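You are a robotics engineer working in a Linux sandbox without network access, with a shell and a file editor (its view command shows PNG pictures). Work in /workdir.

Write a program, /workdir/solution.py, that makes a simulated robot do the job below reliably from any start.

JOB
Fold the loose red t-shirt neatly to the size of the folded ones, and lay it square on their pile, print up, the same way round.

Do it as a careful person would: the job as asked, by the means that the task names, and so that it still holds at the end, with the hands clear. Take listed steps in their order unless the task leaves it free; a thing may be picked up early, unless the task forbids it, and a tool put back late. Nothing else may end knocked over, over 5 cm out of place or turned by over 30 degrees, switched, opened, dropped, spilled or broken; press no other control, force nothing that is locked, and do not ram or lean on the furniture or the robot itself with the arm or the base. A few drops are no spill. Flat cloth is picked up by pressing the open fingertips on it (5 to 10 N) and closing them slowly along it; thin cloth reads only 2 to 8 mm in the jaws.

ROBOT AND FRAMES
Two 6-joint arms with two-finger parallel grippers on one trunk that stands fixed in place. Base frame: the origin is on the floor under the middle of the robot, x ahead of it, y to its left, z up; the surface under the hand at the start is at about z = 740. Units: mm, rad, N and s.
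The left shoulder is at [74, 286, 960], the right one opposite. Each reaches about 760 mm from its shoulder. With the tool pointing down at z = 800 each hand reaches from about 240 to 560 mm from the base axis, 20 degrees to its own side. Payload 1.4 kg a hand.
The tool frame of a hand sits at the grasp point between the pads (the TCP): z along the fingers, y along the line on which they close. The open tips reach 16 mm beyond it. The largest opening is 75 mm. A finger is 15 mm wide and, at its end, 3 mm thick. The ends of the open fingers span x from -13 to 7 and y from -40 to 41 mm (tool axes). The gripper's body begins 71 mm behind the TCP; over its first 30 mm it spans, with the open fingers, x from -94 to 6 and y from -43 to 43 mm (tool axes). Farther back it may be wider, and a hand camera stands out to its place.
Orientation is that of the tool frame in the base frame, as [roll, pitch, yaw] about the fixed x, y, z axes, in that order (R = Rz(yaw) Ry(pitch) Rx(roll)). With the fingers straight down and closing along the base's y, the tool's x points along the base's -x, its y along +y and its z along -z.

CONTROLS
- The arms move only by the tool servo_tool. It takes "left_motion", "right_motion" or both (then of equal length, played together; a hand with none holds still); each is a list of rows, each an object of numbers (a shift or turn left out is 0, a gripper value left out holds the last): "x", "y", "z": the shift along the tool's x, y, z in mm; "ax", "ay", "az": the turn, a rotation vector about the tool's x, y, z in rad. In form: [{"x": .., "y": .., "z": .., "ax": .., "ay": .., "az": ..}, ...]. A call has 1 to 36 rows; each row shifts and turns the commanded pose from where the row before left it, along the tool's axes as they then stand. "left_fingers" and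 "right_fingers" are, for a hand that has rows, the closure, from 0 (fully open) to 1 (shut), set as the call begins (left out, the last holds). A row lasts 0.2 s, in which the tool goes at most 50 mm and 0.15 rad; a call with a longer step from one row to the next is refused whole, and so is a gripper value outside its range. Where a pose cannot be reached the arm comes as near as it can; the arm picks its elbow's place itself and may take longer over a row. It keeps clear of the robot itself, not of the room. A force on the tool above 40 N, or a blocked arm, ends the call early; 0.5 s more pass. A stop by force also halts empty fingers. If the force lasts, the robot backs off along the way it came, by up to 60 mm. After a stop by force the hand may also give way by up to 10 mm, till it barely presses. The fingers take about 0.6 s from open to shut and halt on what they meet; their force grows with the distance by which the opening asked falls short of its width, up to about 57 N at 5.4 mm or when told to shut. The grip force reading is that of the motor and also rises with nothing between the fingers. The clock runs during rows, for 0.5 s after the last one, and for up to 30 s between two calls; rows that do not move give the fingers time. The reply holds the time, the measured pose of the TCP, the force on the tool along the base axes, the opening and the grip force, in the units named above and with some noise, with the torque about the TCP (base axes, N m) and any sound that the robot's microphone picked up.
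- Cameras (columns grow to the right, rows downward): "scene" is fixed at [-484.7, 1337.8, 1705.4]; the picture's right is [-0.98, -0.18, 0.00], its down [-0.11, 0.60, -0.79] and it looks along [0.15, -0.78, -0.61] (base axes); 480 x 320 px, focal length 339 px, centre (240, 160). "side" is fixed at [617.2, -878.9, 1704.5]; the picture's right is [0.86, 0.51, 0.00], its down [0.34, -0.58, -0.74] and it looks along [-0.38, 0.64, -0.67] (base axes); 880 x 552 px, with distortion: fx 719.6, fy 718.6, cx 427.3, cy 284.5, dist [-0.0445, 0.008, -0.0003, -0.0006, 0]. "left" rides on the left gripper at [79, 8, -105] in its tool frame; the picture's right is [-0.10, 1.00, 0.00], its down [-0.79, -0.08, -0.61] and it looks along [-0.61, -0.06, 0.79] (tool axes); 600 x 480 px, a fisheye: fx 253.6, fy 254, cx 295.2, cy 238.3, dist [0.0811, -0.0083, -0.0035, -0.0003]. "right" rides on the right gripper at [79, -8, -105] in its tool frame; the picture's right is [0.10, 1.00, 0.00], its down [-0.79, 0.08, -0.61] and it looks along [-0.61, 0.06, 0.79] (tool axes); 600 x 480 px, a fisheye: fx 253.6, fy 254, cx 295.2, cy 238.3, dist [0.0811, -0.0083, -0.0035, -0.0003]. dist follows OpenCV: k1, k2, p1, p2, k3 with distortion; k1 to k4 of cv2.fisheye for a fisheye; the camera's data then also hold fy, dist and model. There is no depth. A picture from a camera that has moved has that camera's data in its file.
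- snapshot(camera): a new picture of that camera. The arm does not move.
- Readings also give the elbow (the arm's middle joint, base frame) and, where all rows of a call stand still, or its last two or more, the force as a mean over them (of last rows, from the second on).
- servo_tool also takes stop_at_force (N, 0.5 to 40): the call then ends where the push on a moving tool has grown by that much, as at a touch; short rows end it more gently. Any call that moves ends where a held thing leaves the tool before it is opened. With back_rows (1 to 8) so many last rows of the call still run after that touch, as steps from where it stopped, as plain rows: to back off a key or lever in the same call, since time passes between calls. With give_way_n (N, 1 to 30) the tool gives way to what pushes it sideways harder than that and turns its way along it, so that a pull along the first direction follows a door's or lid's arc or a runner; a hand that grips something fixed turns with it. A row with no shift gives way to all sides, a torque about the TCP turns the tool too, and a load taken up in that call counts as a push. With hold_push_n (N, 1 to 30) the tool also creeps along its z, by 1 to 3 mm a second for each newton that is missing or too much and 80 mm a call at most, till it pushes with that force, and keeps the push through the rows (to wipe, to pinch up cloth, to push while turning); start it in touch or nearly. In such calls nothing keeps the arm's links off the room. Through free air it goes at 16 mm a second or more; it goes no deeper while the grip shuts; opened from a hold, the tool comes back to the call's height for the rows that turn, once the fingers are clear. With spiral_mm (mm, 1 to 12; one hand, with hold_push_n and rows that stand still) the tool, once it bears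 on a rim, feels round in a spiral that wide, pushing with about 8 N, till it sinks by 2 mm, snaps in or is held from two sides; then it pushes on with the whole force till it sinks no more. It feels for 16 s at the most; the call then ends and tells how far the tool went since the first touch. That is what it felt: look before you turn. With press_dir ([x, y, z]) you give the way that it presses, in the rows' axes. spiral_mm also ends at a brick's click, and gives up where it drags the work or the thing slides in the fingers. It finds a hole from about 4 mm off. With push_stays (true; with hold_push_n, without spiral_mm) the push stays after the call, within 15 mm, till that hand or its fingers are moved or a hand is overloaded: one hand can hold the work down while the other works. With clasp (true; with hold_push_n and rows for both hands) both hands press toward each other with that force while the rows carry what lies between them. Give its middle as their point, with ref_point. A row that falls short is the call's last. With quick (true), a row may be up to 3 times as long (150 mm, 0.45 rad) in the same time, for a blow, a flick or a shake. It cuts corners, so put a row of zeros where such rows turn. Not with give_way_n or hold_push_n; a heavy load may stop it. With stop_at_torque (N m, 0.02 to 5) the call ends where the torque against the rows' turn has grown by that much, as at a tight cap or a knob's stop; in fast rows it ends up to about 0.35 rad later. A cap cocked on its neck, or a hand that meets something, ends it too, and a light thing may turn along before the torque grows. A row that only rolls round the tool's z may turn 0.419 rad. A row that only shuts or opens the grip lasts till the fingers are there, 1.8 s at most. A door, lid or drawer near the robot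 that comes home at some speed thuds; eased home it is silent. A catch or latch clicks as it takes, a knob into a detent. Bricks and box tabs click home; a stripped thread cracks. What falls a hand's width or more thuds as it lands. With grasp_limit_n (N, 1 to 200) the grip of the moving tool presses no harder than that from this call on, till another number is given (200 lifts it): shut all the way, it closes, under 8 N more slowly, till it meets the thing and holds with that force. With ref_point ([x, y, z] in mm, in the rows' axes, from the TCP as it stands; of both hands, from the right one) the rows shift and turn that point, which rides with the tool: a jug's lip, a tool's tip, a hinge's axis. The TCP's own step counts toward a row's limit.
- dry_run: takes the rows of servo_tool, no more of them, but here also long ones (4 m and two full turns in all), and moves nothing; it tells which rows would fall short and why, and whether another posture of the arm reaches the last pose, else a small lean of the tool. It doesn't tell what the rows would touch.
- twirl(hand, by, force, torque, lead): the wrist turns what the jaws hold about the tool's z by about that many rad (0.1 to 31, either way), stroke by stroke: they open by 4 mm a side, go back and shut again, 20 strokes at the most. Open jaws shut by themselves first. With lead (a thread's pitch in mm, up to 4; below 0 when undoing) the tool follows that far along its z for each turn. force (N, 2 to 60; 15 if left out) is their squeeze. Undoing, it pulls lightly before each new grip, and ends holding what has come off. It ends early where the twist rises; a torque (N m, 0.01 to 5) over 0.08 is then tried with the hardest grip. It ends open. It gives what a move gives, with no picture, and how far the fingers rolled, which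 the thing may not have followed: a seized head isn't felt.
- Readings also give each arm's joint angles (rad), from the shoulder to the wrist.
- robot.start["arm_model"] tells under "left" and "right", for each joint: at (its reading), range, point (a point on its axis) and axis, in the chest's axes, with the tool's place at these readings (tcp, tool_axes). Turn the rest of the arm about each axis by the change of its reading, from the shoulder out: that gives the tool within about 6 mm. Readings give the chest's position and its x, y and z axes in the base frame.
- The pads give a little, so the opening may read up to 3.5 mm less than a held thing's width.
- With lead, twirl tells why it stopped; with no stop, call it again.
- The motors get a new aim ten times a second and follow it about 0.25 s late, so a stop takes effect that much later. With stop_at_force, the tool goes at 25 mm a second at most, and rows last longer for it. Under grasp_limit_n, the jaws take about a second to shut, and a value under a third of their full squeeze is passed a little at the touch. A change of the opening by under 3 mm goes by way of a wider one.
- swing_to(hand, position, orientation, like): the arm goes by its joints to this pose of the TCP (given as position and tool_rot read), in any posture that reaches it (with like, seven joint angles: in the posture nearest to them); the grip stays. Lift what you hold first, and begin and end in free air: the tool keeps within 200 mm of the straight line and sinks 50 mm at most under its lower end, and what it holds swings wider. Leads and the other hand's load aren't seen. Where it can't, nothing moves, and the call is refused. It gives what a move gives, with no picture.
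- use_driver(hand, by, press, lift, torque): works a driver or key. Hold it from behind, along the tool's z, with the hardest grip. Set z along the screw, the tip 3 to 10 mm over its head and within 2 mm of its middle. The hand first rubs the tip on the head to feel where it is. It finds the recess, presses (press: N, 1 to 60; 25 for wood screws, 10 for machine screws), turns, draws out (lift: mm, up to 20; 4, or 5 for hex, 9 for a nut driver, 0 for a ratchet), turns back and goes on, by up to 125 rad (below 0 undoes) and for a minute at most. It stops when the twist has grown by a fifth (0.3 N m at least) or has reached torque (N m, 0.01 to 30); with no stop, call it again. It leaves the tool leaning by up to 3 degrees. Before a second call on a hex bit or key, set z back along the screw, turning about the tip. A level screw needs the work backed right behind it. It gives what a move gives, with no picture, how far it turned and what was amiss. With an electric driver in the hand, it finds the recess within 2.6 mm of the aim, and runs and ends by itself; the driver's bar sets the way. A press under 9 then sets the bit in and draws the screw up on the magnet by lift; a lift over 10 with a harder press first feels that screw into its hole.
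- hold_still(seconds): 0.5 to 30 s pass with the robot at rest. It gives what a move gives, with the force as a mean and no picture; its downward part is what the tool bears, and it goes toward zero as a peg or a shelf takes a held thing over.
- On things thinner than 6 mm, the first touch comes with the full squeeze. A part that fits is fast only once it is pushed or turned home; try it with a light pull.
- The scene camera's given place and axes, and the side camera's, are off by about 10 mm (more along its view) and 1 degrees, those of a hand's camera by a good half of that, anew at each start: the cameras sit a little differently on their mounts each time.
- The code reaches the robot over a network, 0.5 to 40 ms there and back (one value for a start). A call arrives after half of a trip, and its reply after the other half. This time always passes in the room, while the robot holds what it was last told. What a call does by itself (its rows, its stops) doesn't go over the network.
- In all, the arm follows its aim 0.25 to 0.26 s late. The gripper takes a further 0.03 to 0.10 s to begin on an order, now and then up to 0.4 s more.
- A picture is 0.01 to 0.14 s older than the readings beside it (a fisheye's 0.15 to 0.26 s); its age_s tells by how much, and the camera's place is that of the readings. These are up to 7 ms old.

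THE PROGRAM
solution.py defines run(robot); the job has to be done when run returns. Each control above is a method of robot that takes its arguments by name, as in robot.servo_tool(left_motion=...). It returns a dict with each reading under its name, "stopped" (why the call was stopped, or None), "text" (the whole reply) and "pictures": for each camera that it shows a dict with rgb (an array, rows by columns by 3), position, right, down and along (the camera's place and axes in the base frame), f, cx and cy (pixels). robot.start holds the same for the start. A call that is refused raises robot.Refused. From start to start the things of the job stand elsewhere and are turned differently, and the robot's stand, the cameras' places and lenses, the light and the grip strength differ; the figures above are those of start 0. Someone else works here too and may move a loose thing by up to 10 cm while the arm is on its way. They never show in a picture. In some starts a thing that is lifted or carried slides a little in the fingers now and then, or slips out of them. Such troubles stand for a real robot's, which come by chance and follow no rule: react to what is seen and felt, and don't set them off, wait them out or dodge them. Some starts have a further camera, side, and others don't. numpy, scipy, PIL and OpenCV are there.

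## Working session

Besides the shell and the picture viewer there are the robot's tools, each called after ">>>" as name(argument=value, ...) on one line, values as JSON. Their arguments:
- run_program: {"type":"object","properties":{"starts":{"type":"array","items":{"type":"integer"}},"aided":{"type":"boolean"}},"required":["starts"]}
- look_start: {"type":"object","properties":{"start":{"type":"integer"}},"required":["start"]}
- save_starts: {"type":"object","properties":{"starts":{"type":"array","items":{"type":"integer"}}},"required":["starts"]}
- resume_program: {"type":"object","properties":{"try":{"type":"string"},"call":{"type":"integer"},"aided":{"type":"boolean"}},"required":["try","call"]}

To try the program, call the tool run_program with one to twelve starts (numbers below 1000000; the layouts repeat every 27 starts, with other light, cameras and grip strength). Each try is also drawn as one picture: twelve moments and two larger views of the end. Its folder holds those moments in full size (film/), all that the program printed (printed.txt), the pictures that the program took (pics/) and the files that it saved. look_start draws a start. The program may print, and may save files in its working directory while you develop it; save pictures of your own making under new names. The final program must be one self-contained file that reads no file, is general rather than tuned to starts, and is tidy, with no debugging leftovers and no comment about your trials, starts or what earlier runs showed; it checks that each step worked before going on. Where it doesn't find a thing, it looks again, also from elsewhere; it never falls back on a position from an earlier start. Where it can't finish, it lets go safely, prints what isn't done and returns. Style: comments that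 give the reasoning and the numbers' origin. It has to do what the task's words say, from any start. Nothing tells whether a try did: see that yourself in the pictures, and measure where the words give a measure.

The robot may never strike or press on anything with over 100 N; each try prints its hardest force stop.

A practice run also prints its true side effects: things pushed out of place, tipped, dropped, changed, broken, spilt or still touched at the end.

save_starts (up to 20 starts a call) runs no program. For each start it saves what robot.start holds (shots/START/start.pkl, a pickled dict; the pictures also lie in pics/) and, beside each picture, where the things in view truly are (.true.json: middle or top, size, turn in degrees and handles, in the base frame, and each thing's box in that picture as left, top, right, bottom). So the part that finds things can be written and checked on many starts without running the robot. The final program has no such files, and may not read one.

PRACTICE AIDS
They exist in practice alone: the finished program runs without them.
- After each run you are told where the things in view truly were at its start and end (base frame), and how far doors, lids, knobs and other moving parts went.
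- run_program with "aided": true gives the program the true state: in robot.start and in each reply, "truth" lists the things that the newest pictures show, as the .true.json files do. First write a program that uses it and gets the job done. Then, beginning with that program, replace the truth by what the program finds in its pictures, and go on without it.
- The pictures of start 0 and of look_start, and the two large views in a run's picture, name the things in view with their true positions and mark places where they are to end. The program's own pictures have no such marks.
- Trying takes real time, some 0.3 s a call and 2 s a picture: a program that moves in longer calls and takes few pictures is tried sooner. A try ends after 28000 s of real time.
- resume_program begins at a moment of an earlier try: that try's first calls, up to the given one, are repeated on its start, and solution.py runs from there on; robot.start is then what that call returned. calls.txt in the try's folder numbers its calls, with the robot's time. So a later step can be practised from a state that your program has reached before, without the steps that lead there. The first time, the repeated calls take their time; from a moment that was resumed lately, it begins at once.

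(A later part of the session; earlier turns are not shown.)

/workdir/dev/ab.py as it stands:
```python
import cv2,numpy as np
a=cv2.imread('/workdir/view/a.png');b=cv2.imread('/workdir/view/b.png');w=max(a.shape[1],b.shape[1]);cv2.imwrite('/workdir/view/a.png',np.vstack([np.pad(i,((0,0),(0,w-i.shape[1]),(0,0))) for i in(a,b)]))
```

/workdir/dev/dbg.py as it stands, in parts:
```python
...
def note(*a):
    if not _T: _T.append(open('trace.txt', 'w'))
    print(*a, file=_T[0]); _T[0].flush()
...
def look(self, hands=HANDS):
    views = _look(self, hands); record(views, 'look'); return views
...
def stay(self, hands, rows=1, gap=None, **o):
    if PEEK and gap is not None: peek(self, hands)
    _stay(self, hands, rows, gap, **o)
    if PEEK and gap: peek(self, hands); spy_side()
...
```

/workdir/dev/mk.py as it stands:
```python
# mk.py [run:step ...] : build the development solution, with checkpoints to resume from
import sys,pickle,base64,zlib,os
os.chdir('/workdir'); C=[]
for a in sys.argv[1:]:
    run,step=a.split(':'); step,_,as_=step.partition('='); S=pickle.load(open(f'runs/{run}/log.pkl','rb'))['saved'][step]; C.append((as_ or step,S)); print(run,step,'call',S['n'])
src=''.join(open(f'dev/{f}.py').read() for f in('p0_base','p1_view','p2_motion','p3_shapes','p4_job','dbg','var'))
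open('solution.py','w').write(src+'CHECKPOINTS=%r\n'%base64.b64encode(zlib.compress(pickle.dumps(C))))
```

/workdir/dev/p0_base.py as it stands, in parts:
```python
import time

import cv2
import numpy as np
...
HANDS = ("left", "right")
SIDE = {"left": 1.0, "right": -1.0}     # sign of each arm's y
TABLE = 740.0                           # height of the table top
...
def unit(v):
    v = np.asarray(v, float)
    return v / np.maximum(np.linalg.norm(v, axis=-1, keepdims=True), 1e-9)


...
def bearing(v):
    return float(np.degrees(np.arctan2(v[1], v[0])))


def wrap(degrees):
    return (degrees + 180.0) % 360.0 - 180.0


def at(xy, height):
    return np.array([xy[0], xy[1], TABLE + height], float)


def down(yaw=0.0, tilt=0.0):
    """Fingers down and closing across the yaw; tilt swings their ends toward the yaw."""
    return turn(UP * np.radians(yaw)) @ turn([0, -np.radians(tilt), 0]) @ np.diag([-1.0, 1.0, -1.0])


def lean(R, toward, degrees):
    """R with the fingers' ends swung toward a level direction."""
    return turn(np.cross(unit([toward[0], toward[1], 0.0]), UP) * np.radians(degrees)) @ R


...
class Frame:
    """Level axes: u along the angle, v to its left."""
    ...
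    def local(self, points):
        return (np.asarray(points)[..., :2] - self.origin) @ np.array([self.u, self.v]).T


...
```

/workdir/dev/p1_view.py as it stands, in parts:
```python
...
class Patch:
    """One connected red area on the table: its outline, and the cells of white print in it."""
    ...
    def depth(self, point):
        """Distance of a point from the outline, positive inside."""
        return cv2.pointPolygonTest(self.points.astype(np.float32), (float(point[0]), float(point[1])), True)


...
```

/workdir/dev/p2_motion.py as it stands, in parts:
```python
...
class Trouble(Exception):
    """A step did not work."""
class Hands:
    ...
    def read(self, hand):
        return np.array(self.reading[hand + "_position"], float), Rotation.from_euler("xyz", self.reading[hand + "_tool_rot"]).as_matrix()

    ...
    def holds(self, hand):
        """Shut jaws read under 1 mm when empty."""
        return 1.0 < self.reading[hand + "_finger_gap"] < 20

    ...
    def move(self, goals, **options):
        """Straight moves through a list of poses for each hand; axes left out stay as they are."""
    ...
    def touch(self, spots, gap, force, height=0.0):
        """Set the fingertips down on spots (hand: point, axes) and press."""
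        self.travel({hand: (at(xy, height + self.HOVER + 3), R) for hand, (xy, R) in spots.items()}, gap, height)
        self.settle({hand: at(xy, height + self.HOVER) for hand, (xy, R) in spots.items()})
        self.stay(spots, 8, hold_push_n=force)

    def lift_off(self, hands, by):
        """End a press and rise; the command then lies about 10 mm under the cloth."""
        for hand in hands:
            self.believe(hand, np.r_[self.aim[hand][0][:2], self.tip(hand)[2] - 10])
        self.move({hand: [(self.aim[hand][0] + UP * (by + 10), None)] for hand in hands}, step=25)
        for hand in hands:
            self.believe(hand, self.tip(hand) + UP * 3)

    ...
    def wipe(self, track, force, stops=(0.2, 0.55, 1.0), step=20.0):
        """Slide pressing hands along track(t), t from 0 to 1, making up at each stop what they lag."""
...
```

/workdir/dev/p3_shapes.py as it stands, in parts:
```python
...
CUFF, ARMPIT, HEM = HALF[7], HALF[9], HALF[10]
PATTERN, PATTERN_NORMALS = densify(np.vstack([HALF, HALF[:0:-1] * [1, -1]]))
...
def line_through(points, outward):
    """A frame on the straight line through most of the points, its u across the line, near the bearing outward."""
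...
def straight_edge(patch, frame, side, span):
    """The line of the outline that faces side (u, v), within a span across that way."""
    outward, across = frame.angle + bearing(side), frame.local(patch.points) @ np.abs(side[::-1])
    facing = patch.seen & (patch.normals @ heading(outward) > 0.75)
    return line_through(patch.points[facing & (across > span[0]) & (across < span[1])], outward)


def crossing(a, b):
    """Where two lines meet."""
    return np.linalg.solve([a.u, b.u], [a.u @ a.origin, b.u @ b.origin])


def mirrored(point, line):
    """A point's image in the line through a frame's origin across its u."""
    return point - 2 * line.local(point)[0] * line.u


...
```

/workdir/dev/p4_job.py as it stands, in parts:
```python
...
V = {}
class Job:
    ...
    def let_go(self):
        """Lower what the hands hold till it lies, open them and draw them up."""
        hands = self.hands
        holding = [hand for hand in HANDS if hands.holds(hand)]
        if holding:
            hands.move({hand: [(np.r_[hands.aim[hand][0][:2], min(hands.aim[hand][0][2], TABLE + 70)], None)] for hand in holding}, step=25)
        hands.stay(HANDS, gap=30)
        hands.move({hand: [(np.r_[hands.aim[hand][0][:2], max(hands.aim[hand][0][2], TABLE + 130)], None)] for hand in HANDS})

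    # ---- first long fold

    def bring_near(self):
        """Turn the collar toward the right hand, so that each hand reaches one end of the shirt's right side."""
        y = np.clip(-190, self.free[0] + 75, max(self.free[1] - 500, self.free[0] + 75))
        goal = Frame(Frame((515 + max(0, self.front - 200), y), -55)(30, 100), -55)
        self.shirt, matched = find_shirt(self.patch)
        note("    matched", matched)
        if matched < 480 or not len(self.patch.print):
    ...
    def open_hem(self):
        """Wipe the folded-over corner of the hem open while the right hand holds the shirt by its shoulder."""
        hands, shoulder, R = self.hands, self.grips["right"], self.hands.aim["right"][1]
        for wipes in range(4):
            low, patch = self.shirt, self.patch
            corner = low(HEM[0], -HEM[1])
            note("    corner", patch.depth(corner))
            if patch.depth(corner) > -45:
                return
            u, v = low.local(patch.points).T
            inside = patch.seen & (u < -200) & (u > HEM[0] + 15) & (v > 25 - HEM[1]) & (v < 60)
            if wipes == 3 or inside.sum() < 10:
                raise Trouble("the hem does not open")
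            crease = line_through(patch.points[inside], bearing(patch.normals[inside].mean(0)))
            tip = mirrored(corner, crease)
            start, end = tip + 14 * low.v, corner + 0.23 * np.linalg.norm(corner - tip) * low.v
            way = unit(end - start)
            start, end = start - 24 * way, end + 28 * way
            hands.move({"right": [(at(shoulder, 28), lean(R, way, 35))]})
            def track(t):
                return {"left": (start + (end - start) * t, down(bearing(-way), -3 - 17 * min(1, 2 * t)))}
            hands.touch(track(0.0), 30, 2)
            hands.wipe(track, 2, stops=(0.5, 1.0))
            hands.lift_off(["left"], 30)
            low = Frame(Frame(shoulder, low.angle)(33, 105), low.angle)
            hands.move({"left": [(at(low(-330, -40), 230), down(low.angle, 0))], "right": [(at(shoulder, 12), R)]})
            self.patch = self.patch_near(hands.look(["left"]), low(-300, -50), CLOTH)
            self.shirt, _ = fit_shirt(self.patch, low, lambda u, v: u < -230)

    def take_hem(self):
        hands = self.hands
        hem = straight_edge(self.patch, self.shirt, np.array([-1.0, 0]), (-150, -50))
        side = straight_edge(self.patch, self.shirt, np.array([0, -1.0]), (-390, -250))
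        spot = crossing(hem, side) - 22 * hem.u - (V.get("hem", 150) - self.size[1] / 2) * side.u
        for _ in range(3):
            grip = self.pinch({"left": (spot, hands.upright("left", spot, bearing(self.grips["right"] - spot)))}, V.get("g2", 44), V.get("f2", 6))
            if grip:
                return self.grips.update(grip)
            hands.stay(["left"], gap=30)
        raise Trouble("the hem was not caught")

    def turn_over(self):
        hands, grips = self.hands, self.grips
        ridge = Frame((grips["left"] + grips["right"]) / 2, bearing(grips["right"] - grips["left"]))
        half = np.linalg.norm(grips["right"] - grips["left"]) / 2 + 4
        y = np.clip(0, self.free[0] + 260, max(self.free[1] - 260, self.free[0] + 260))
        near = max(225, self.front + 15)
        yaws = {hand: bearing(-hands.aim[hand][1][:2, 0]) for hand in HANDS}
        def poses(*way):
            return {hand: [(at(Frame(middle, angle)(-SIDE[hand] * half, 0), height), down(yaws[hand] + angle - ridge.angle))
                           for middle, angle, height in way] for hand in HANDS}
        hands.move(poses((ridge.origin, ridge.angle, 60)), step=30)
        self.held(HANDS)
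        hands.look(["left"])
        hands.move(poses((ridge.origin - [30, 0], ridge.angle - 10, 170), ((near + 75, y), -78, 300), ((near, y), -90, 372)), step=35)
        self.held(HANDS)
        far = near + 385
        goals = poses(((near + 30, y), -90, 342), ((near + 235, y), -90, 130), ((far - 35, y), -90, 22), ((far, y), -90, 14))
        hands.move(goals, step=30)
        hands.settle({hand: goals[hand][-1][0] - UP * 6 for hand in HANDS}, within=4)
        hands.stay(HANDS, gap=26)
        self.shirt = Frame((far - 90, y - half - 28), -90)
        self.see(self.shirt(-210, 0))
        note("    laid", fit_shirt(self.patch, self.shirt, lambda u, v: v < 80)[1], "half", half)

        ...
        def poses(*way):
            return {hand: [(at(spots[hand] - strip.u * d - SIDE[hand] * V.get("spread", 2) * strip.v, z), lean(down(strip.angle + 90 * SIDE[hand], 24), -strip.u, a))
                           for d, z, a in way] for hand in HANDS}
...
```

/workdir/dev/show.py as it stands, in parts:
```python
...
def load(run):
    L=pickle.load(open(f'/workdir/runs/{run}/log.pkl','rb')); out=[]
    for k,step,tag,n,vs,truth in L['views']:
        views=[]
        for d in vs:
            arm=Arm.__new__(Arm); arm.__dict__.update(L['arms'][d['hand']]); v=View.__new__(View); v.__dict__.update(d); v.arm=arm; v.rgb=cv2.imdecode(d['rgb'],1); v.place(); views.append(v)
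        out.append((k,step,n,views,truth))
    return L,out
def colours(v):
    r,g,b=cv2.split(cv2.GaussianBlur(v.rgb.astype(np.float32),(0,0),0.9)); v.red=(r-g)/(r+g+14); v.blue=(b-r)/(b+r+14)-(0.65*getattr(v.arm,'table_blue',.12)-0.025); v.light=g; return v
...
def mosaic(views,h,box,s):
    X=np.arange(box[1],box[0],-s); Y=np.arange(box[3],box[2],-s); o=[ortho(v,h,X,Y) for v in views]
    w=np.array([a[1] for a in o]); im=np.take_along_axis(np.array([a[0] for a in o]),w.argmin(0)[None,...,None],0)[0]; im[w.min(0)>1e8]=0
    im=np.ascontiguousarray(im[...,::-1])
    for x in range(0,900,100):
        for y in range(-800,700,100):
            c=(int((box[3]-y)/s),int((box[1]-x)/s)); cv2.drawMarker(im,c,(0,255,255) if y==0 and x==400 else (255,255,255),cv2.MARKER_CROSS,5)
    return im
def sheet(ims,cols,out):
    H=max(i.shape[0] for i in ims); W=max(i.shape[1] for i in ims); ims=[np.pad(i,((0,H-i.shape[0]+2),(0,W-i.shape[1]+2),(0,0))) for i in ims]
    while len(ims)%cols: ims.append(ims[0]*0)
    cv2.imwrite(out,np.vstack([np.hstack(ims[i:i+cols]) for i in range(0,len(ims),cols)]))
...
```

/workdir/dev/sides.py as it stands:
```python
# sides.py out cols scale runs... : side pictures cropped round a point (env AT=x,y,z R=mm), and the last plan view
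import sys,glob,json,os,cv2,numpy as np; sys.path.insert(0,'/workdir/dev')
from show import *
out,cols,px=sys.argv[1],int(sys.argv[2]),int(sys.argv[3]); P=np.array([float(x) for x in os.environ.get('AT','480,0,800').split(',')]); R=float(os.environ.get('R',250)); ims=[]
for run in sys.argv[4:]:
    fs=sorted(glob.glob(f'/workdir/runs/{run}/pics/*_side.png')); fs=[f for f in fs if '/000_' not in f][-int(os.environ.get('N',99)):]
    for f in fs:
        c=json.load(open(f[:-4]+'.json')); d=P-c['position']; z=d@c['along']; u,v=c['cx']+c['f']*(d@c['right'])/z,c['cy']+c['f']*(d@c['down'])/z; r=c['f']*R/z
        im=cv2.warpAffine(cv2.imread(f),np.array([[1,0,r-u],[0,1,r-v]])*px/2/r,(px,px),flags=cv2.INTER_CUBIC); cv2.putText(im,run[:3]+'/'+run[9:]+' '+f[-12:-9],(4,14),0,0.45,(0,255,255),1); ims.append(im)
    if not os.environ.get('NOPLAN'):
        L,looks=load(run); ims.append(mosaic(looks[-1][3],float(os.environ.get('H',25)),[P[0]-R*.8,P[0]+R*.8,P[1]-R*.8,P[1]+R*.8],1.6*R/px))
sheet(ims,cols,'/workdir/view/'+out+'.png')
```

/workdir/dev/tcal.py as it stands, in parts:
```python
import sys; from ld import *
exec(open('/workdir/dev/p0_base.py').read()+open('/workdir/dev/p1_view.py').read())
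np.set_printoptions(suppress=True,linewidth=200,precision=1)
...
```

View /workdir/view/a.png

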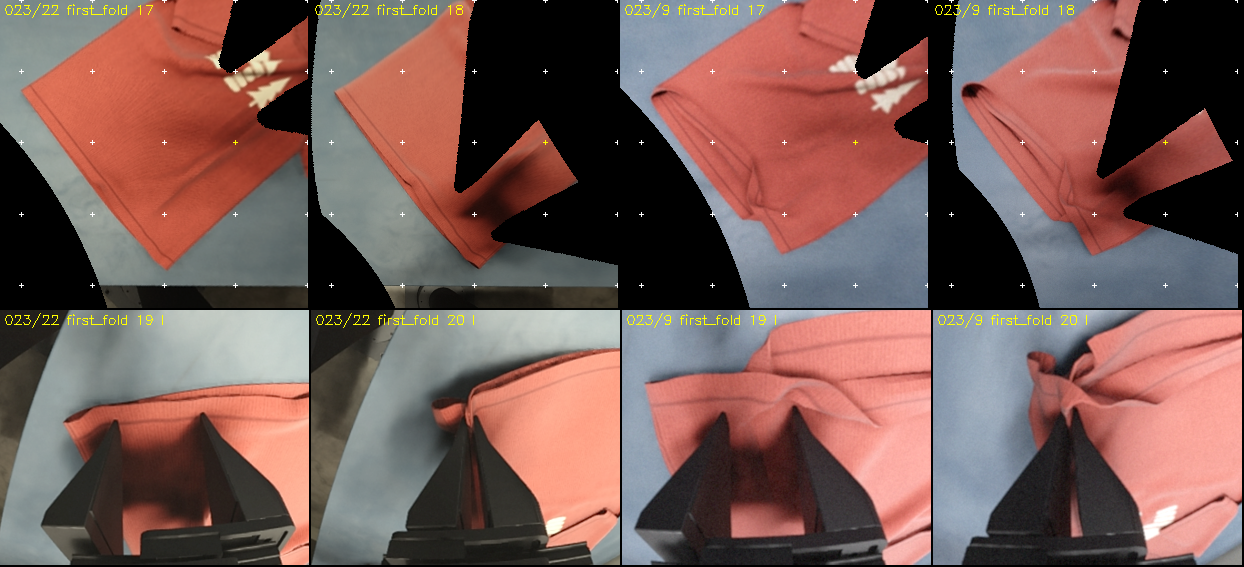

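```bash
cd /workdir; python3 - <<'E'
p='/workdir/dev/p4_job.py'; s=open(p).read()
a=s.index("        for wipes in range(4):"); b=s.index("            hands.lift_off([\"left\"], 30)")
s=s[:a]+'''        for wipes in range(4):
            low, patch = self.shirt, self.patch
            corner = low(HEM[0], -HEM[1])
            missing = -patch.depth(corner)
            note("    corner", missing)
            if missing < 14 or (wipes > 1 and missing < 45):
                return
            if wipes == 3:
                raise Trouble("the hem does not open")
            if missing < 45:
                start = low(-300, -115)
            else:
                u, v = low.local(patch.points).T
                inside = patch.seen & (u < -200) & (u > HEM[0] + 15) & (v > 25 - HEM[1]) & (v < 60)
                tip = mirrored(corner, line_through(patch.points[inside], bearing(patch.normals[inside].mean(0))))
                start = tip + 24 * low.u + V.get("side", -6) * low.v
            end = low(HEM[0] - 28, -122)
            way = unit(end - start)
            hands.move({"right": [(at(shoulder, 28), lean(R, way, 32))]})
            def track(t):
                return {"left": (start + (end - start) * t, down(bearing(-way), 7 - 27 * min(1, 2 * t)))}
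            hands.touch(track(0.0), 30, 2)
            hands.wipe(track, 2, stops=(0.5, 1.0))
'''+s[b:]
s=s.replace('V.get("g2", 44)','V.get("g2", 46)')
a=s.index("        hands = self.hands\n        holding ="); b=s.index("    # ---- first long fold")
s=s[:a]+'''        hands = self.hands
        for hand in HANDS:
            x, y, z = hands.aim[hand][0]
            with suppress(Trouble):
                if hands.holds(hand):
                    hands.move({hand: [((x, y, min(z, TABLE + 70)), None)]}, step=25)
            with suppress(Trouble):
                hands.stay([hand], gap=30)
        for hand in HANDS:
            x, y, z = hands.aim[hand][0]
            with suppress(Trouble):
                hands.move({hand: [((x, y + 25 * SIDE[hand], max(z, TABLE + 130)), None)]})

'''+s[b:]
s=s.replace('''        hands.look(["left"])
        hands.move(poses((ridge.origin - [30, 0]''','''        hands.move(poses((ridge.origin - [30, 0]''')
open(p,'w').write(s)
p='/workdir/dev/p0_base.py'; s=open(p).read()
s=s.replace("import time\n","import time\nfrom contextlib import suppress\n",1)
open(p,'w').write(s)
E
cat > dev/var.py <<'E'
PEEK = True; UNTIL = 'put_on_pile'
VARIANTS = {}
E
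cat > dev/sum.sh <<'E'
#!/bin/bash
for r in "$@"; do echo "## $r"; grep -E "^    (matched|corner|laid|strip|packet|result|TROUBLE|check|fix)|Traceback|Error" /workdir/runs/$r/trace.txt | sed -E 's/([0-9]\.[0-9])[0-9]+/\1/g; s/^ +//' | tr '\n' ';' | cut -c1-900; echo; grep -E "lift_off" /workdir/runs/$r/trace.txt | grep pinch | sed -E 's/.*r= *[0-9]+ ([a-z_]+)\..*lift_off/\1/; s/\| ([lr]) n[0-9]+ [^g]*g/\1/g' | tr '\n' ';'; echo; done
E
chmod +x dev/sum.sh; python3 dev/mk.py
```

```text
(no output)
```

>>> run_program(starts=[21,9,20], aided=true)

```text
start 21: the program ran to its end; ended at 222 s after 191 calls; force stops 0; side effects: none; picture: runs/025_start21/film.png
truly, at the start (base frame, mm): red t-shirt middle [408.0, 71.0, 744.0], its own corners (two of the hem, then the upper outer ends) [[224.0, 270.0, 755.0], [374.0, -25.0, 749.0], [494.0, -183.0, 743.0], [478.0, 109.0, 749.0]], the middle of its top edge [601.0, 62.0, 742.0], 82% lying open; folded red t-shirt middle [362.0, -294.0, 771.0], turned -78.0 degrees; folded red t-shirt middle [373.0, -282.0, 750.0], turned -81.0 degrees; red tape gun middle [405.0, 535.0, 769.0], turned 0.0 degrees
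truly, at the end (base frame, mm): red t-shirt middle [344.0, -299.0, 793.0], its own corners (two of the hem, then the upper outer ends) [[416.0, -236.0, 792.0], [449.0, -307.0, 789.0], [375.0, -259.0, 807.0], [327.0, -266.0, 789.0]], the middle of its top edge [448.0, -267.0, 785.0], 29% lying open; folded red t-shirt middle [362.0, -294.0, 771.0], turned -78.0 degrees; folded red t-shirt middle [373.0, -282.0, 750.0], turned -81.0 degrees; red tape gun middle [405.0, 535.0, 769.0], turned 0.0 degrees

start 9: the program ran to its end; ended at 244 s after 222 calls; force stops 0; side effects: none; picture: runs/025_start9/film.png
truly, at the start (base frame, mm): red t-shirt middle [398.0, 57.0, 744.0], its own corners (two of the hem, then the upper outer ends) [[195.0, 236.0, 756.0], [374.0, -41.0, 749.0], [510.0, -187.0, 743.0], [464.0, 102.0, 749.0]], the middle of its top edge [592.0, 68.0, 742.0], 82% lying open; red tape gun middle [356.0, 435.0, 769.0], turned 0.0 degrees; folded red t-shirt middle [426.0, -397.0, 771.0], turned -85.0 degrees; folded red t-shirt middle [439.0, -389.0, 750.0], turned -88.0 degrees
truly, at the end (base frame, mm): red t-shirt middle [414.0, -399.0, 794.0], its own corners (two of the hem, then the upper outer ends) [[503.0, -367.0, 792.0], [516.0, -419.0, 789.0], [451.0, -361.0, 806.0], [412.0, -368.0, 796.0]], the middle of its top edge [521.0, -378.0, 789.0], 27% lying open; folded red t-shirt middle [426.0, -397.0, 771.0], turned -85.0 degrees; folded red t-shirt middle [439.0, -389.0, 750.0], turned -88.0 degrees; red tape gun middle [356.0, 435.0, 769.0], turned 0.0 degrees
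truly, parts that move: brown carton right wall turns from 90 (shut) to 0 (open) degrees: 2 at the start, 2 to 2 on the way, 2 at the end; brown carton right bottom flap turns from 90 (shut) to 0 (open) degrees: -0 at the start, -0 to -0 on the way, -0 at the end
second_fold the side was not caught

start 20: the program ran to its end; ended at 259 s after 248 calls; force stops 0; side effects: none; picture: runs/025_start20/film.png
truly, at the start (base frame, mm): red t-shirt middle [452.0, 50.0, 744.0], its own corners (two of the hem, then the upper outer ends) [[267.0, 249.0, 756.0], [418.0, -45.0, 750.0], [539.0, -204.0, 743.0], [522.0, 88.0, 749.0]], the middle of its top edge [645.0, 42.0, 742.0], 82% lying open; red tape gun middle [405.0, 435.0, 769.0], turned 0.0 degrees; folded red t-shirt middle [513.0, -401.0, 771.0], turned -90.0 degrees; folded red t-shirt middle [523.0, -398.0, 750.0], turned -93.0 degrees
truly, at the end (base frame, mm): red t-shirt middle [535.0, 14.0, 758.0], its own corners (two of the hem, then the upper outer ends) [[619.0, 16.0, 746.0], [656.0, -21.0, 745.0], [543.0, 37.0, 780.0], [505.0, 42.0, 753.0]], the middle of its top edge [622.0, 21.0, 769.0], 26% lying open; folded red t-shirt middle [513.0, -401.0, 771.0], turned -90.0 degrees; red tape gun middle [405.0, 435.0, 769.0], turned 0.0 degrees; folded red t-shirt middle [523.0, -398.0, 750.0], turned -93.0 degrees
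truly, parts that move: brown carton right top flap turns from 90 (shut) to 0 (open) degrees: -0 at the start, -0 to -0 on the way, -0 at the end; brown carton right wall turns from 90 (shut) to 0 (open) degrees: 2 at the start, 2 to 2 on the way, 2 at the end
survey a move was cut short: out of reach
put_on_pile a move was cut short: out of reach
put_on_pile a move was cut short: out of reach
put_on_pile a move was cut short: out of reach
put_on_pile on.py", line 542, in travel
    self.move({hand: [(raised(self.aim[hand][0]), None), (raised(tip), R), (tip, R)] for hand, (tip, R) in goals.items()}, gap=gap)
    ~~~~~~~~~^^^^^^^^^^^^^^^^^^^^^^^^^^^^^^^^^^^^^^^^^^^^^^^^^^^^^^^^^^^^^^^^^^^^^^^^^^^^^^^^^^^^^^^^^^^^^^^^^^^^^^^^^^^^^^^^^^^^^^
  File "solution.py", line 536, in move
    self.follow(paths, **options)
    ~~~~~~~~~~~^^^^^^^^^^^^^^^^^^
  File "solution.py", line 523, in follow
    self.servo(rows, gap, options)
    ~~~~~~~~~~^^^^^^^^^^^^^^^^^^^^
  File "solution.py", line 490, in servo
    raise Trouble("a move was cut short: %s" % (self.reading["stopped"] or "out of reach"))
<run_path>.Trouble: a move was cut short: out of reach
```

```bash
cd /workdir; dev/sum.sh 025_start21 025_start9 025_start20; grep -h "out of reach" runs/025_start20/trace.txt | cut -c1-330 | head -4; python3 - <<'E'
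import pickle
for r in ('025_start21','025_start9','025_start20'):
    L=pickle.load(open(f'/workdir/runs/{r}/log.pkl','rb')); last={}
    for k,step,tag,n,vs,T in L['views']: last[step]=k
    print(r,last)
E
BOX=200,720,-290,290 python3 dev/show.py a 3 1.6 '(first_fold|second_fold|cross_fold).*last' 025_start21 025_start9 025_start20
```

```text
## 025_start21
matched 720.0;matched right 627.0;matched right 621.0;corner 104.3;corner 1.3;laid 798.0 half 200.5;matched 798.0 neck 99.1 skew 0.1;strip [434.6 195.9];strip [432.  198.2];packet [221.8 211.4];result [-6.2 -1.9] 4.7 [220.4 207.3] [214.7 181.6];

take_shoulder r3.8 ;take_hem l2.7 ;second_fold l2.3 r1.7 ;cross_fold l4.0 ;cross_fold r4.2 ;put_on_pile r6.5 ;
## 025_start9
matched 723.0;matched right 630.0;matched right 624.0;corner 104.6;corner 29.1;corner 0.9;laid 717.0 half 196.7;matched 717.0 neck 100.7 skew -0.3;TROUBLE the side was not caught;matched 723.0 neck 102.8 skew -0.0;strip [435.3 188.2];strip [438.1 190.4];packet [224.2 201.8];result [-1.6 -4.3] 2.5 [218.9 196.2] [213.8 181.5];

take_shoulder r3.5 ;take_hem l3.4 ;second_fold l2.2 r0.0 ;second_fold l2.2 r2.5 ;cross_fold l3.8 ;cross_fold r4.6 ;put_on_pile r6.7 ;
## 025_start20
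TROUBLE a move was cut short: out of reach;matched 657.0;matched right 624.0;matched right 621.0;corner 107.0;corner -2.5;laid 579.0 half 203.6;matched 579.0 neck 87.2 skew -2.8;strip [439.4 184.4];strip [430.3 190.2];packet [201.1 205.9];TROUBLE a move was cut short: out of reach;TROUBLE a move was cut short: out of reach;TROUBLE a move was cut short: out of reach;Traceback (most recent call last):;

take_shoulder r3.6 ;take_hem l1.6 ;second_fold l1.6 r1.6 ;cross_fold l4.4 ;cross_fold r2.8 ;
 37 t= 40.3 r=  93 survey.find_pile.look_down.travel | r n17 [ 497 -397  254] off[-4 25 -3] F[0 0 0] g75.2  right hand out of reach, approached as far as the arm can: row 5 (row 5: joint 4 at its end (1 is at the shoulder); short by 3.0 mm and 0.07 rad)
    TROUBLE a move was cut short: out of reach
207 t=224.9 r=1282 put_on_pile.find_pile.look_down.travel | r n17 [ 490 -404  257] off[-6 20 -1] F[0 0 1] g75.2  right hand out of reach, approached as far as the arm can: row 8 (row 8: joint 4 at its end (1 is at the shoulder); short by 3.0 mm and 0.14 rad)
    TROUBLE a move was cut short: out of reach
025_start21 {'survey': 12, 'first_fold': 22, 'second_fold': 27, 'cross_fold': 36, 'put_on_pile': 48}
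025_start9 {'survey': 12, 'first_fold': 23, 'second_fold': 35, 'cross_fold': 44, 'put_on_pile': 56}
025_start20 {'survey': 29, 'first_fold': 39, 'second_fold': 44, 'cross_fold': 53, 'put_on_pile': 69}
```

View /workdir/view/a.png

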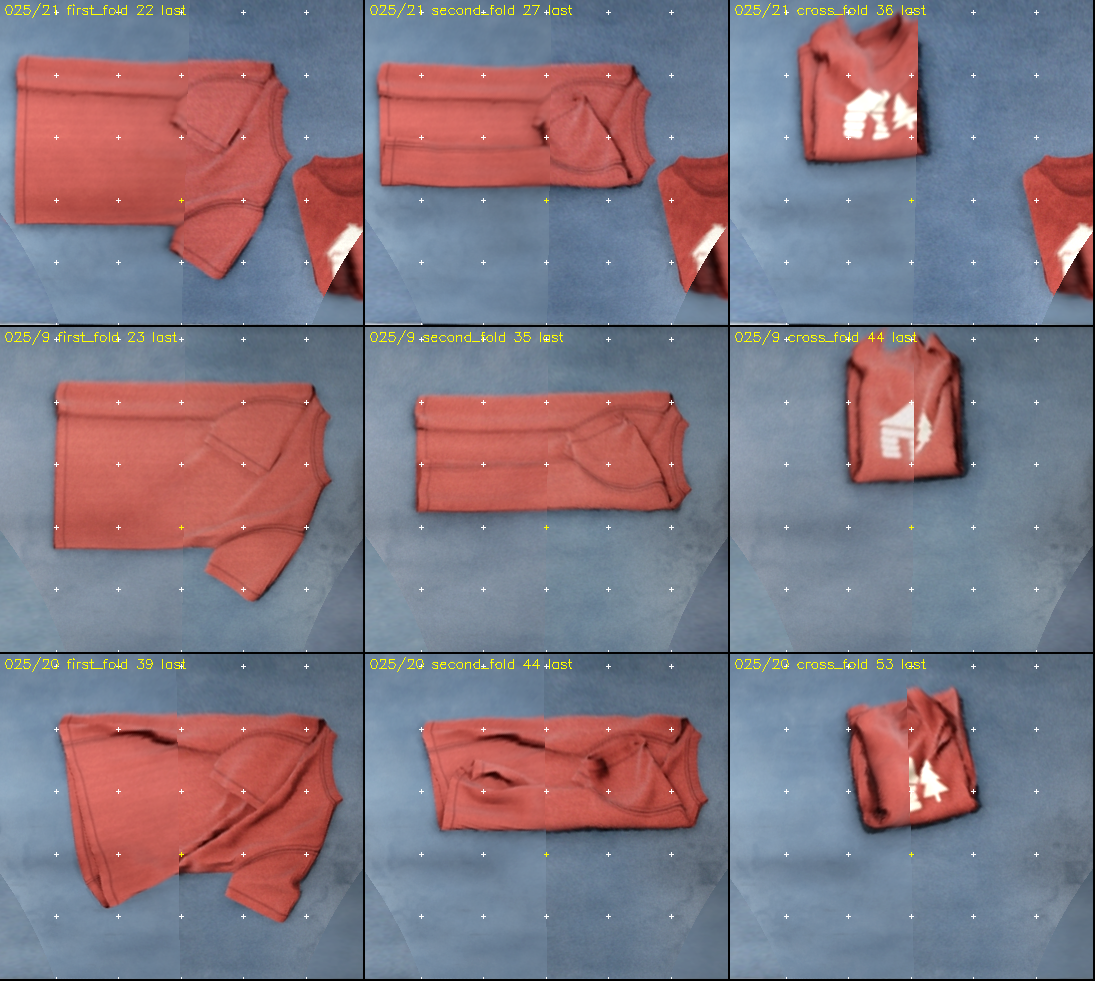

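```bash
cd /workdir; python3 - <<'E'
import cv2,glob,os
for r in ('025_start21','025_start9'): print(sorted(os.listdir(f'runs/{r}/film')), cv2.imread(f'runs/{r}/film.png').shape)
E
grep -E "take_hem|turn_over \|" runs/025_start20/trace.txt runs/025_start21/trace.txt | grep -E "stay|lift|turn_over" | sed 's/runs.025_//; s/trace.txt//' | cut -c1-170
AT=385,-350,790 R=220 N=1 H=65 python3 dev/sides.py a 4 320 025_start21 025_start9; RAW=1 CROP=130,100,470,380 python3 dev/show.py b 4 1.07 'first_fold (36|37)$' 025_start20;  python3 dev/ab.py; RAW=1 CROP=130,100,470,380 python3 dev/show.py b 4 1.07 'first_fold (18|19|20)$' 025_start21;  python3 dev/ab.py
```

```text
['00_0s.png', '01_19s.png', '02_29s.png', '03_50s.png', '04_65s.png', '05_84s.png', '06_99s.png', '07_116s.png', '08_138s.png', '09_166s.png', '10_187s.png', '11_222s.png'] (1000, 1280, 3)
['00_0s.png', '01_18s.png', '02_38s.png', '03_50s.png', '04_71s.png', '05_89s.png', '06_113s.png', '07_135s.png', '08_161s.png', '09_180s.png', '10_211s.png', '11_244s.png'] (1000, 1280, 3)
start20/:120 t=128.5 r= 518 take_hem.pinch.pinch.touch.stay.stay | l n8 [282 144   0] off[  7  -2 -10] F[1 1 6] g45.6 
start20/:122 t=132.2 r= 545 take_hem.pinch.pinch.stay.stay | l n1 [278 141   0] off[  4  -5 -10] F[0 0 6] g1.6 
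start20/:123 t=133.0 r= 551 take_hem.pinch.pinch.lift_off | l n1 [276 143   9] off[ 2 -4 -1] F[ 1  0 -1] g1.6 
start20/:124 t=133.9 r= 557 turn_over | l n2 [276 147  55] off[-2  1 -4] F[0 0 0] g1.6 | r n2 [ 505 -185   48] off[-10   1 -11] F[-1  0  0] g3.2 
start20/:125 t=137.1 r= 577 turn_over | l n13 [227 201 368] off[ 2 -3 -3] F[ 0  0 -1] g1.6 | r n13 [ 222 -194  365] off[-4 10 -6] F[ 0  0 -1] g3.6 
start20/:126 t=141.4 r= 622 turn_over | l n19 [613 199  23] off[ 2 -5  9] F[2 0 0] g1.6 | r n19 [ 611 -199   25] off[ 0  5 12] F[ 1  0 -1] g3.2 
start21/: 69 t= 80.5 r= 423 take_hem.pinch.pinch.touch.stay.stay | l n8 [276 204  -1] off[  6   0 -12] F[0 0 8] g46.2 
start21/: 71 t= 84.2 r= 451 take_hem.pinch.pinch.stay.stay | l n1 [272 201  -1] off[  3  -3 -12] F[0 0 7] g2.9 
start21/: 72 t= 85.0 r= 458 take_hem.pinch.pinch.lift_off | l n1 [270 204  11] off[ 0 -1  1] F[ 0 -1 -2] g2.7 
start21/: 73 t= 85.9 r= 464 turn_over | l n2 [272 206  56] off[ 0 -1 -4] F[ 0  0 -1] g2.7 | r n2 [ 501 -118   46] off[-10  -2 -14] F[1 0 0] g3.6 
start21/: 74 t= 89.1 r= 483 turn_over | l n13 [229 268 367] off[ 4 -3 -5] F[ 0  0 -1] g2.7 | r n13 [ 220 -127  370] off[-5  3 -2] F[ 0  0 -2] g3.6 
start21/: 75 t= 93.6 r= 507 turn_over | l n19 [612 270  22] off[ 3 -2  8] F[-3  0  0] g2.7 | r n19 [ 605 -125   20] off[-5  4  6] F[-2  0  1] g3.6 
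```

View /workdir/view/a.png

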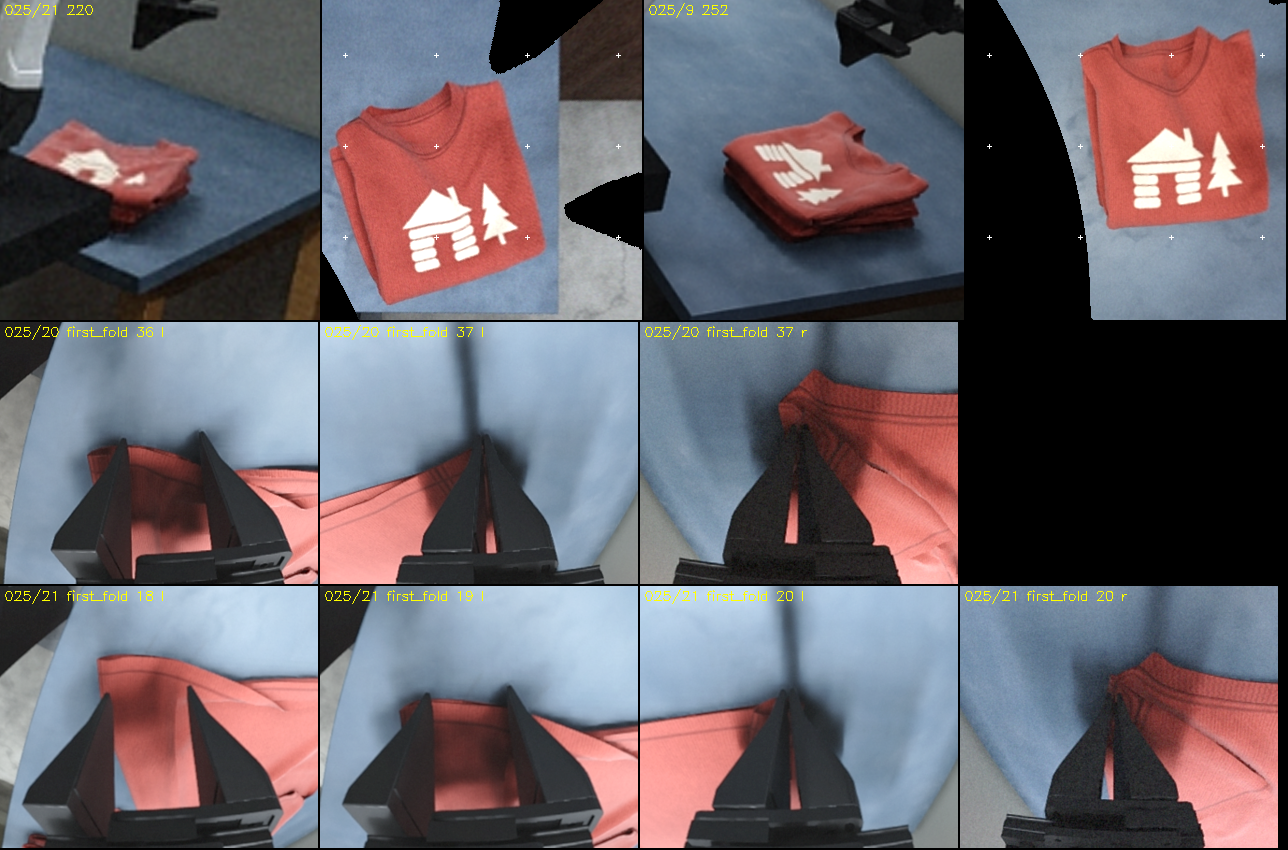

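```bash
cd /workdir; grep -A4 -e "-- take_hem" runs/025_start20/trace.txt runs/025_start21/trace.txt runs/025_start9/trace.txt | grep drift; cat > dev/them.py <<'E'
import sys; sys.path.insert(0,'/workdir/dev')
from show import *
np.set_printoptions(suppress=True,precision=1,linewidth=200)
ims=[]; box=[180,460,0,330]; s=1.0
def draw(im,pts,col,r=1):
    for x,y in pts: cv2.circle(im,(int((box[3]-y)/s),int((box[1]-x)/s)),r,col,-1)
for run in sys.argv[1:]:
    L,looks=load(run); S=L['saved']['take_hem']; n=S['n']; J=S['job']
    l=[l for l in looks if l[2]<=n][-1]; views=[colours(v) for v in l[3]]; T=l[4]['red t-shirt']
    p=Patch.__new__(Patch); p.__dict__.update(J['patch'][1]); f=Frame(*J['shirt'][1:])
    hem=straight_edge(p,f,np.array([-1.0,0]),(-150,-50)); side=straight_edge(p,f,np.array([0,-1.0]),(-390,-250)); spot=crossing(hem,side)-22*hem.u-59*side.u
    im=mosaic(views,6,box,s); draw(im,p.points,(0,255,0)); draw(im,f(*PATTERN[PATTERN[:,0]<-230].T)[::2],(255,255,255)); draw(im,[spot],(255,0,0),4); draw(im,[T['own_corners'][1][:2]],(0,255,255),3); ims.append(im)
    print(run,spot,f.local(spot),'shoulder',f.local(J['grips'][1]['right']),f.angle,hem.angle,side.angle,T['own_corners'][:2])
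    l=[l for l in looks if l[2]>n][0]; im=mosaic(l[3],6,box,s);draw(im,p.points,(0,255,0)); draw(im,[spot],(255,0,0),4); ims.append(im)
sheet(ims,4,'/workdir/view/a.png')
E
python3 dev/them.py 025_start20 025_start21 025_start9 023_start22
```

```text
runs/025_start20/trace.txt-    drift left [281.3 142.6] [-0.7  0.2]
runs/025_start21/trace.txt-    drift left [274.8 203.6] [ 0.  -0.1]
runs/025_start9/trace.txt-    drift left [291.4 131.3] [-2.1 -1.1]
025_start20 [277.5 139.8] [-439.5 -131.4] shoulder [-42.7 -92.4] -59.51195173163337 103.62398028551843 -143.95941973791955 [[532.0, 238.0, 754.0], [239.0, 124.0, 748.0]]
025_start21 [274.6 203.4] [-421.6 -132.7] shoulder [-32.3 -77.4] -61.487780398814834 108.5345706604559 -141.71579483877673 [[522.0, 313.0, 755.0], [236.0, 182.0, 749.0]]
025_start9 [291.2 131.1] [-414.9 -133.1] shoulder [-31.6 -94.6] -60.80833481314447 115.56117392950131 -140.4557031537899 [[528.0, 242.0, 755.0], [240.0, 106.0, 746.0]]
023_start22 [279.5 122.6] [-397.8 -120.6] shoulder [ -22.2 -126.4] -51.20178926966471 133.38344841212964 -137.4349485193348 [[476.0, 304.0, 744.0], [223.0, 99.0, 750.0]]
```

View /workdir/view/a.png

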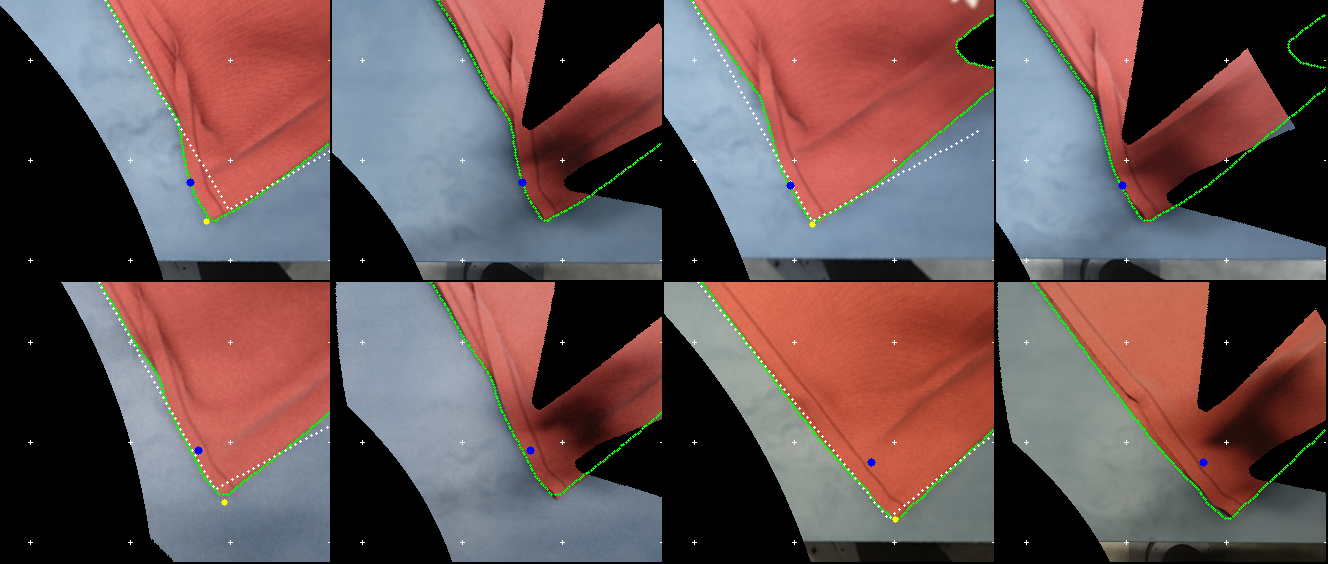

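```bash
cd /workdir; cat > dev/fin.py <<'E'
# fin.py runs... : the true end state in the pile's frame
import sys; sys.path.insert(0,'/workdir/dev')
from show import *
np.set_printoptions(suppress=True,precision=0,linewidth=200)
for run in sys.argv[1:]:
    L=pickle.load(open(f'/workdir/runs/{run}/log.pkl','rb')); T=L['views'][-1][5]; P=T['folded red t-shirt']; S=T['red t-shirt']; f=Frame(P['centre'][:2],P['yaw']+90)
    c=f.local(np.array(S['corners'])); J=L['saved'].get('end',{}).get('job',{})
    print(run,'corners',c[np.argsort(np.arctan2(c[:,1],c[:,0]))].round().tolist(),'neck',f.local(np.array(S['neck'])),'own',f.local(np.array(S['own_corners'])).round().tolist(),'top',S['top_z'],'middle',f.local(np.array(S['centre'])))
    if J: print('    seen pile',f.local(J['pile'][1]),'%.1f'%wrap(J['pile'][2]-f.angle),J['size'][1],'seen packet',f.local(J['packet'][1]),'%.1f'%wrap(J['packet'][2]-f.angle), {k:v for k,v in S.items() if k not in('corners','own_corners','neck','name','centre','top_z')})
E
python3 dev/fin.py 025_start21 025_start9 022_start37; python3 -c "
import pickle;T=pickle.load(open('/workdir/runs/025_start9/log.pkl','rb'))['views'][-1][5];print(T['folded red t-shirt'],T['folded red t-shirt2'])"; python3 - <<'E'
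import cv2,numpy as np
ims=[cv2.imread(f'/workdir/runs/{r}/film.png')[-400:] for r in ('025_start9',)]
cv2.imwrite('/workdir/view/a.png',np.vstack(ims))
E
AT=550,20,770 R=190 NOPLAN=1 python3 dev/sides.py b 6 213 025_start9; python3 - <<'E'
import cv2,numpy as np
b=cv2.imread('/workdir/view/b.png'); print(b.shape); cv2.imwrite('/workdir/view/b.png',b[215:215*3])
E
python3 dev/ab.py
```

```text
025_start21 corners [[-99.0, -103.0], [94.0, -94.0], [62.0, 108.0], [-122.0, 78.0]] neck [90.  9.] own [[65.0, 46.0], [82.0, -31.0], [20.0, 32.0], [-28.0, 35.0]] top 817.0 middle [-19.  -1.]
    seen pile [-4. -1.] -0.5 [215. 182.] seen packet [-10.  -3.] 4.3 {'lies_open': 0.29}
025_start9 corners [[-103.0, -93.0], [92.0, -86.0], [82.0, 96.0], [-114.0, 78.0]] neck [96. 11.] own [[79.0, 23.0], [88.0, -30.0], [28.0, 34.0], [-11.0, 30.0]] top 817.0 middle [-12.  -1.]
    seen pile [-4. -2.] -0.8 [214. 182.] seen packet [-5. -7.] 1.7 {'lies_open': 0.27}
022_start37 corners [[-82.0, -108.0], [117.0, -83.0], [89.0, 107.0], [-96.0, 90.0]] neck [110.  10.] own [[74.0, 38.0], [105.0, -28.0], [14.0, 50.0], [14.0, -16.0]] top 833.0 middle [-4. 10.]
    seen pile [-10.  -2.] -0.3 [217. 184.] seen packet [-4.  2.] 6.5 {'lies_open': 0.29}
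{'name': 'folded red t-shirt', 'centre': [426.0, -397.0, 771.0], 'size': [189.0, 229.0, 21.0], 'yaw': -85.0, 'tilt': 0, 'foot_top_z': [761.0, 782.0]} {'name': 'folded red t-shirt', 'centre': [439.0, -389.0, 750.0], 'size': [189.0, 229.0, 21.0], 'yaw': -88.0, 'tilt': 0, 'foot_top_z': [738.0, 762.0]}
(430, 1290, 3)
```

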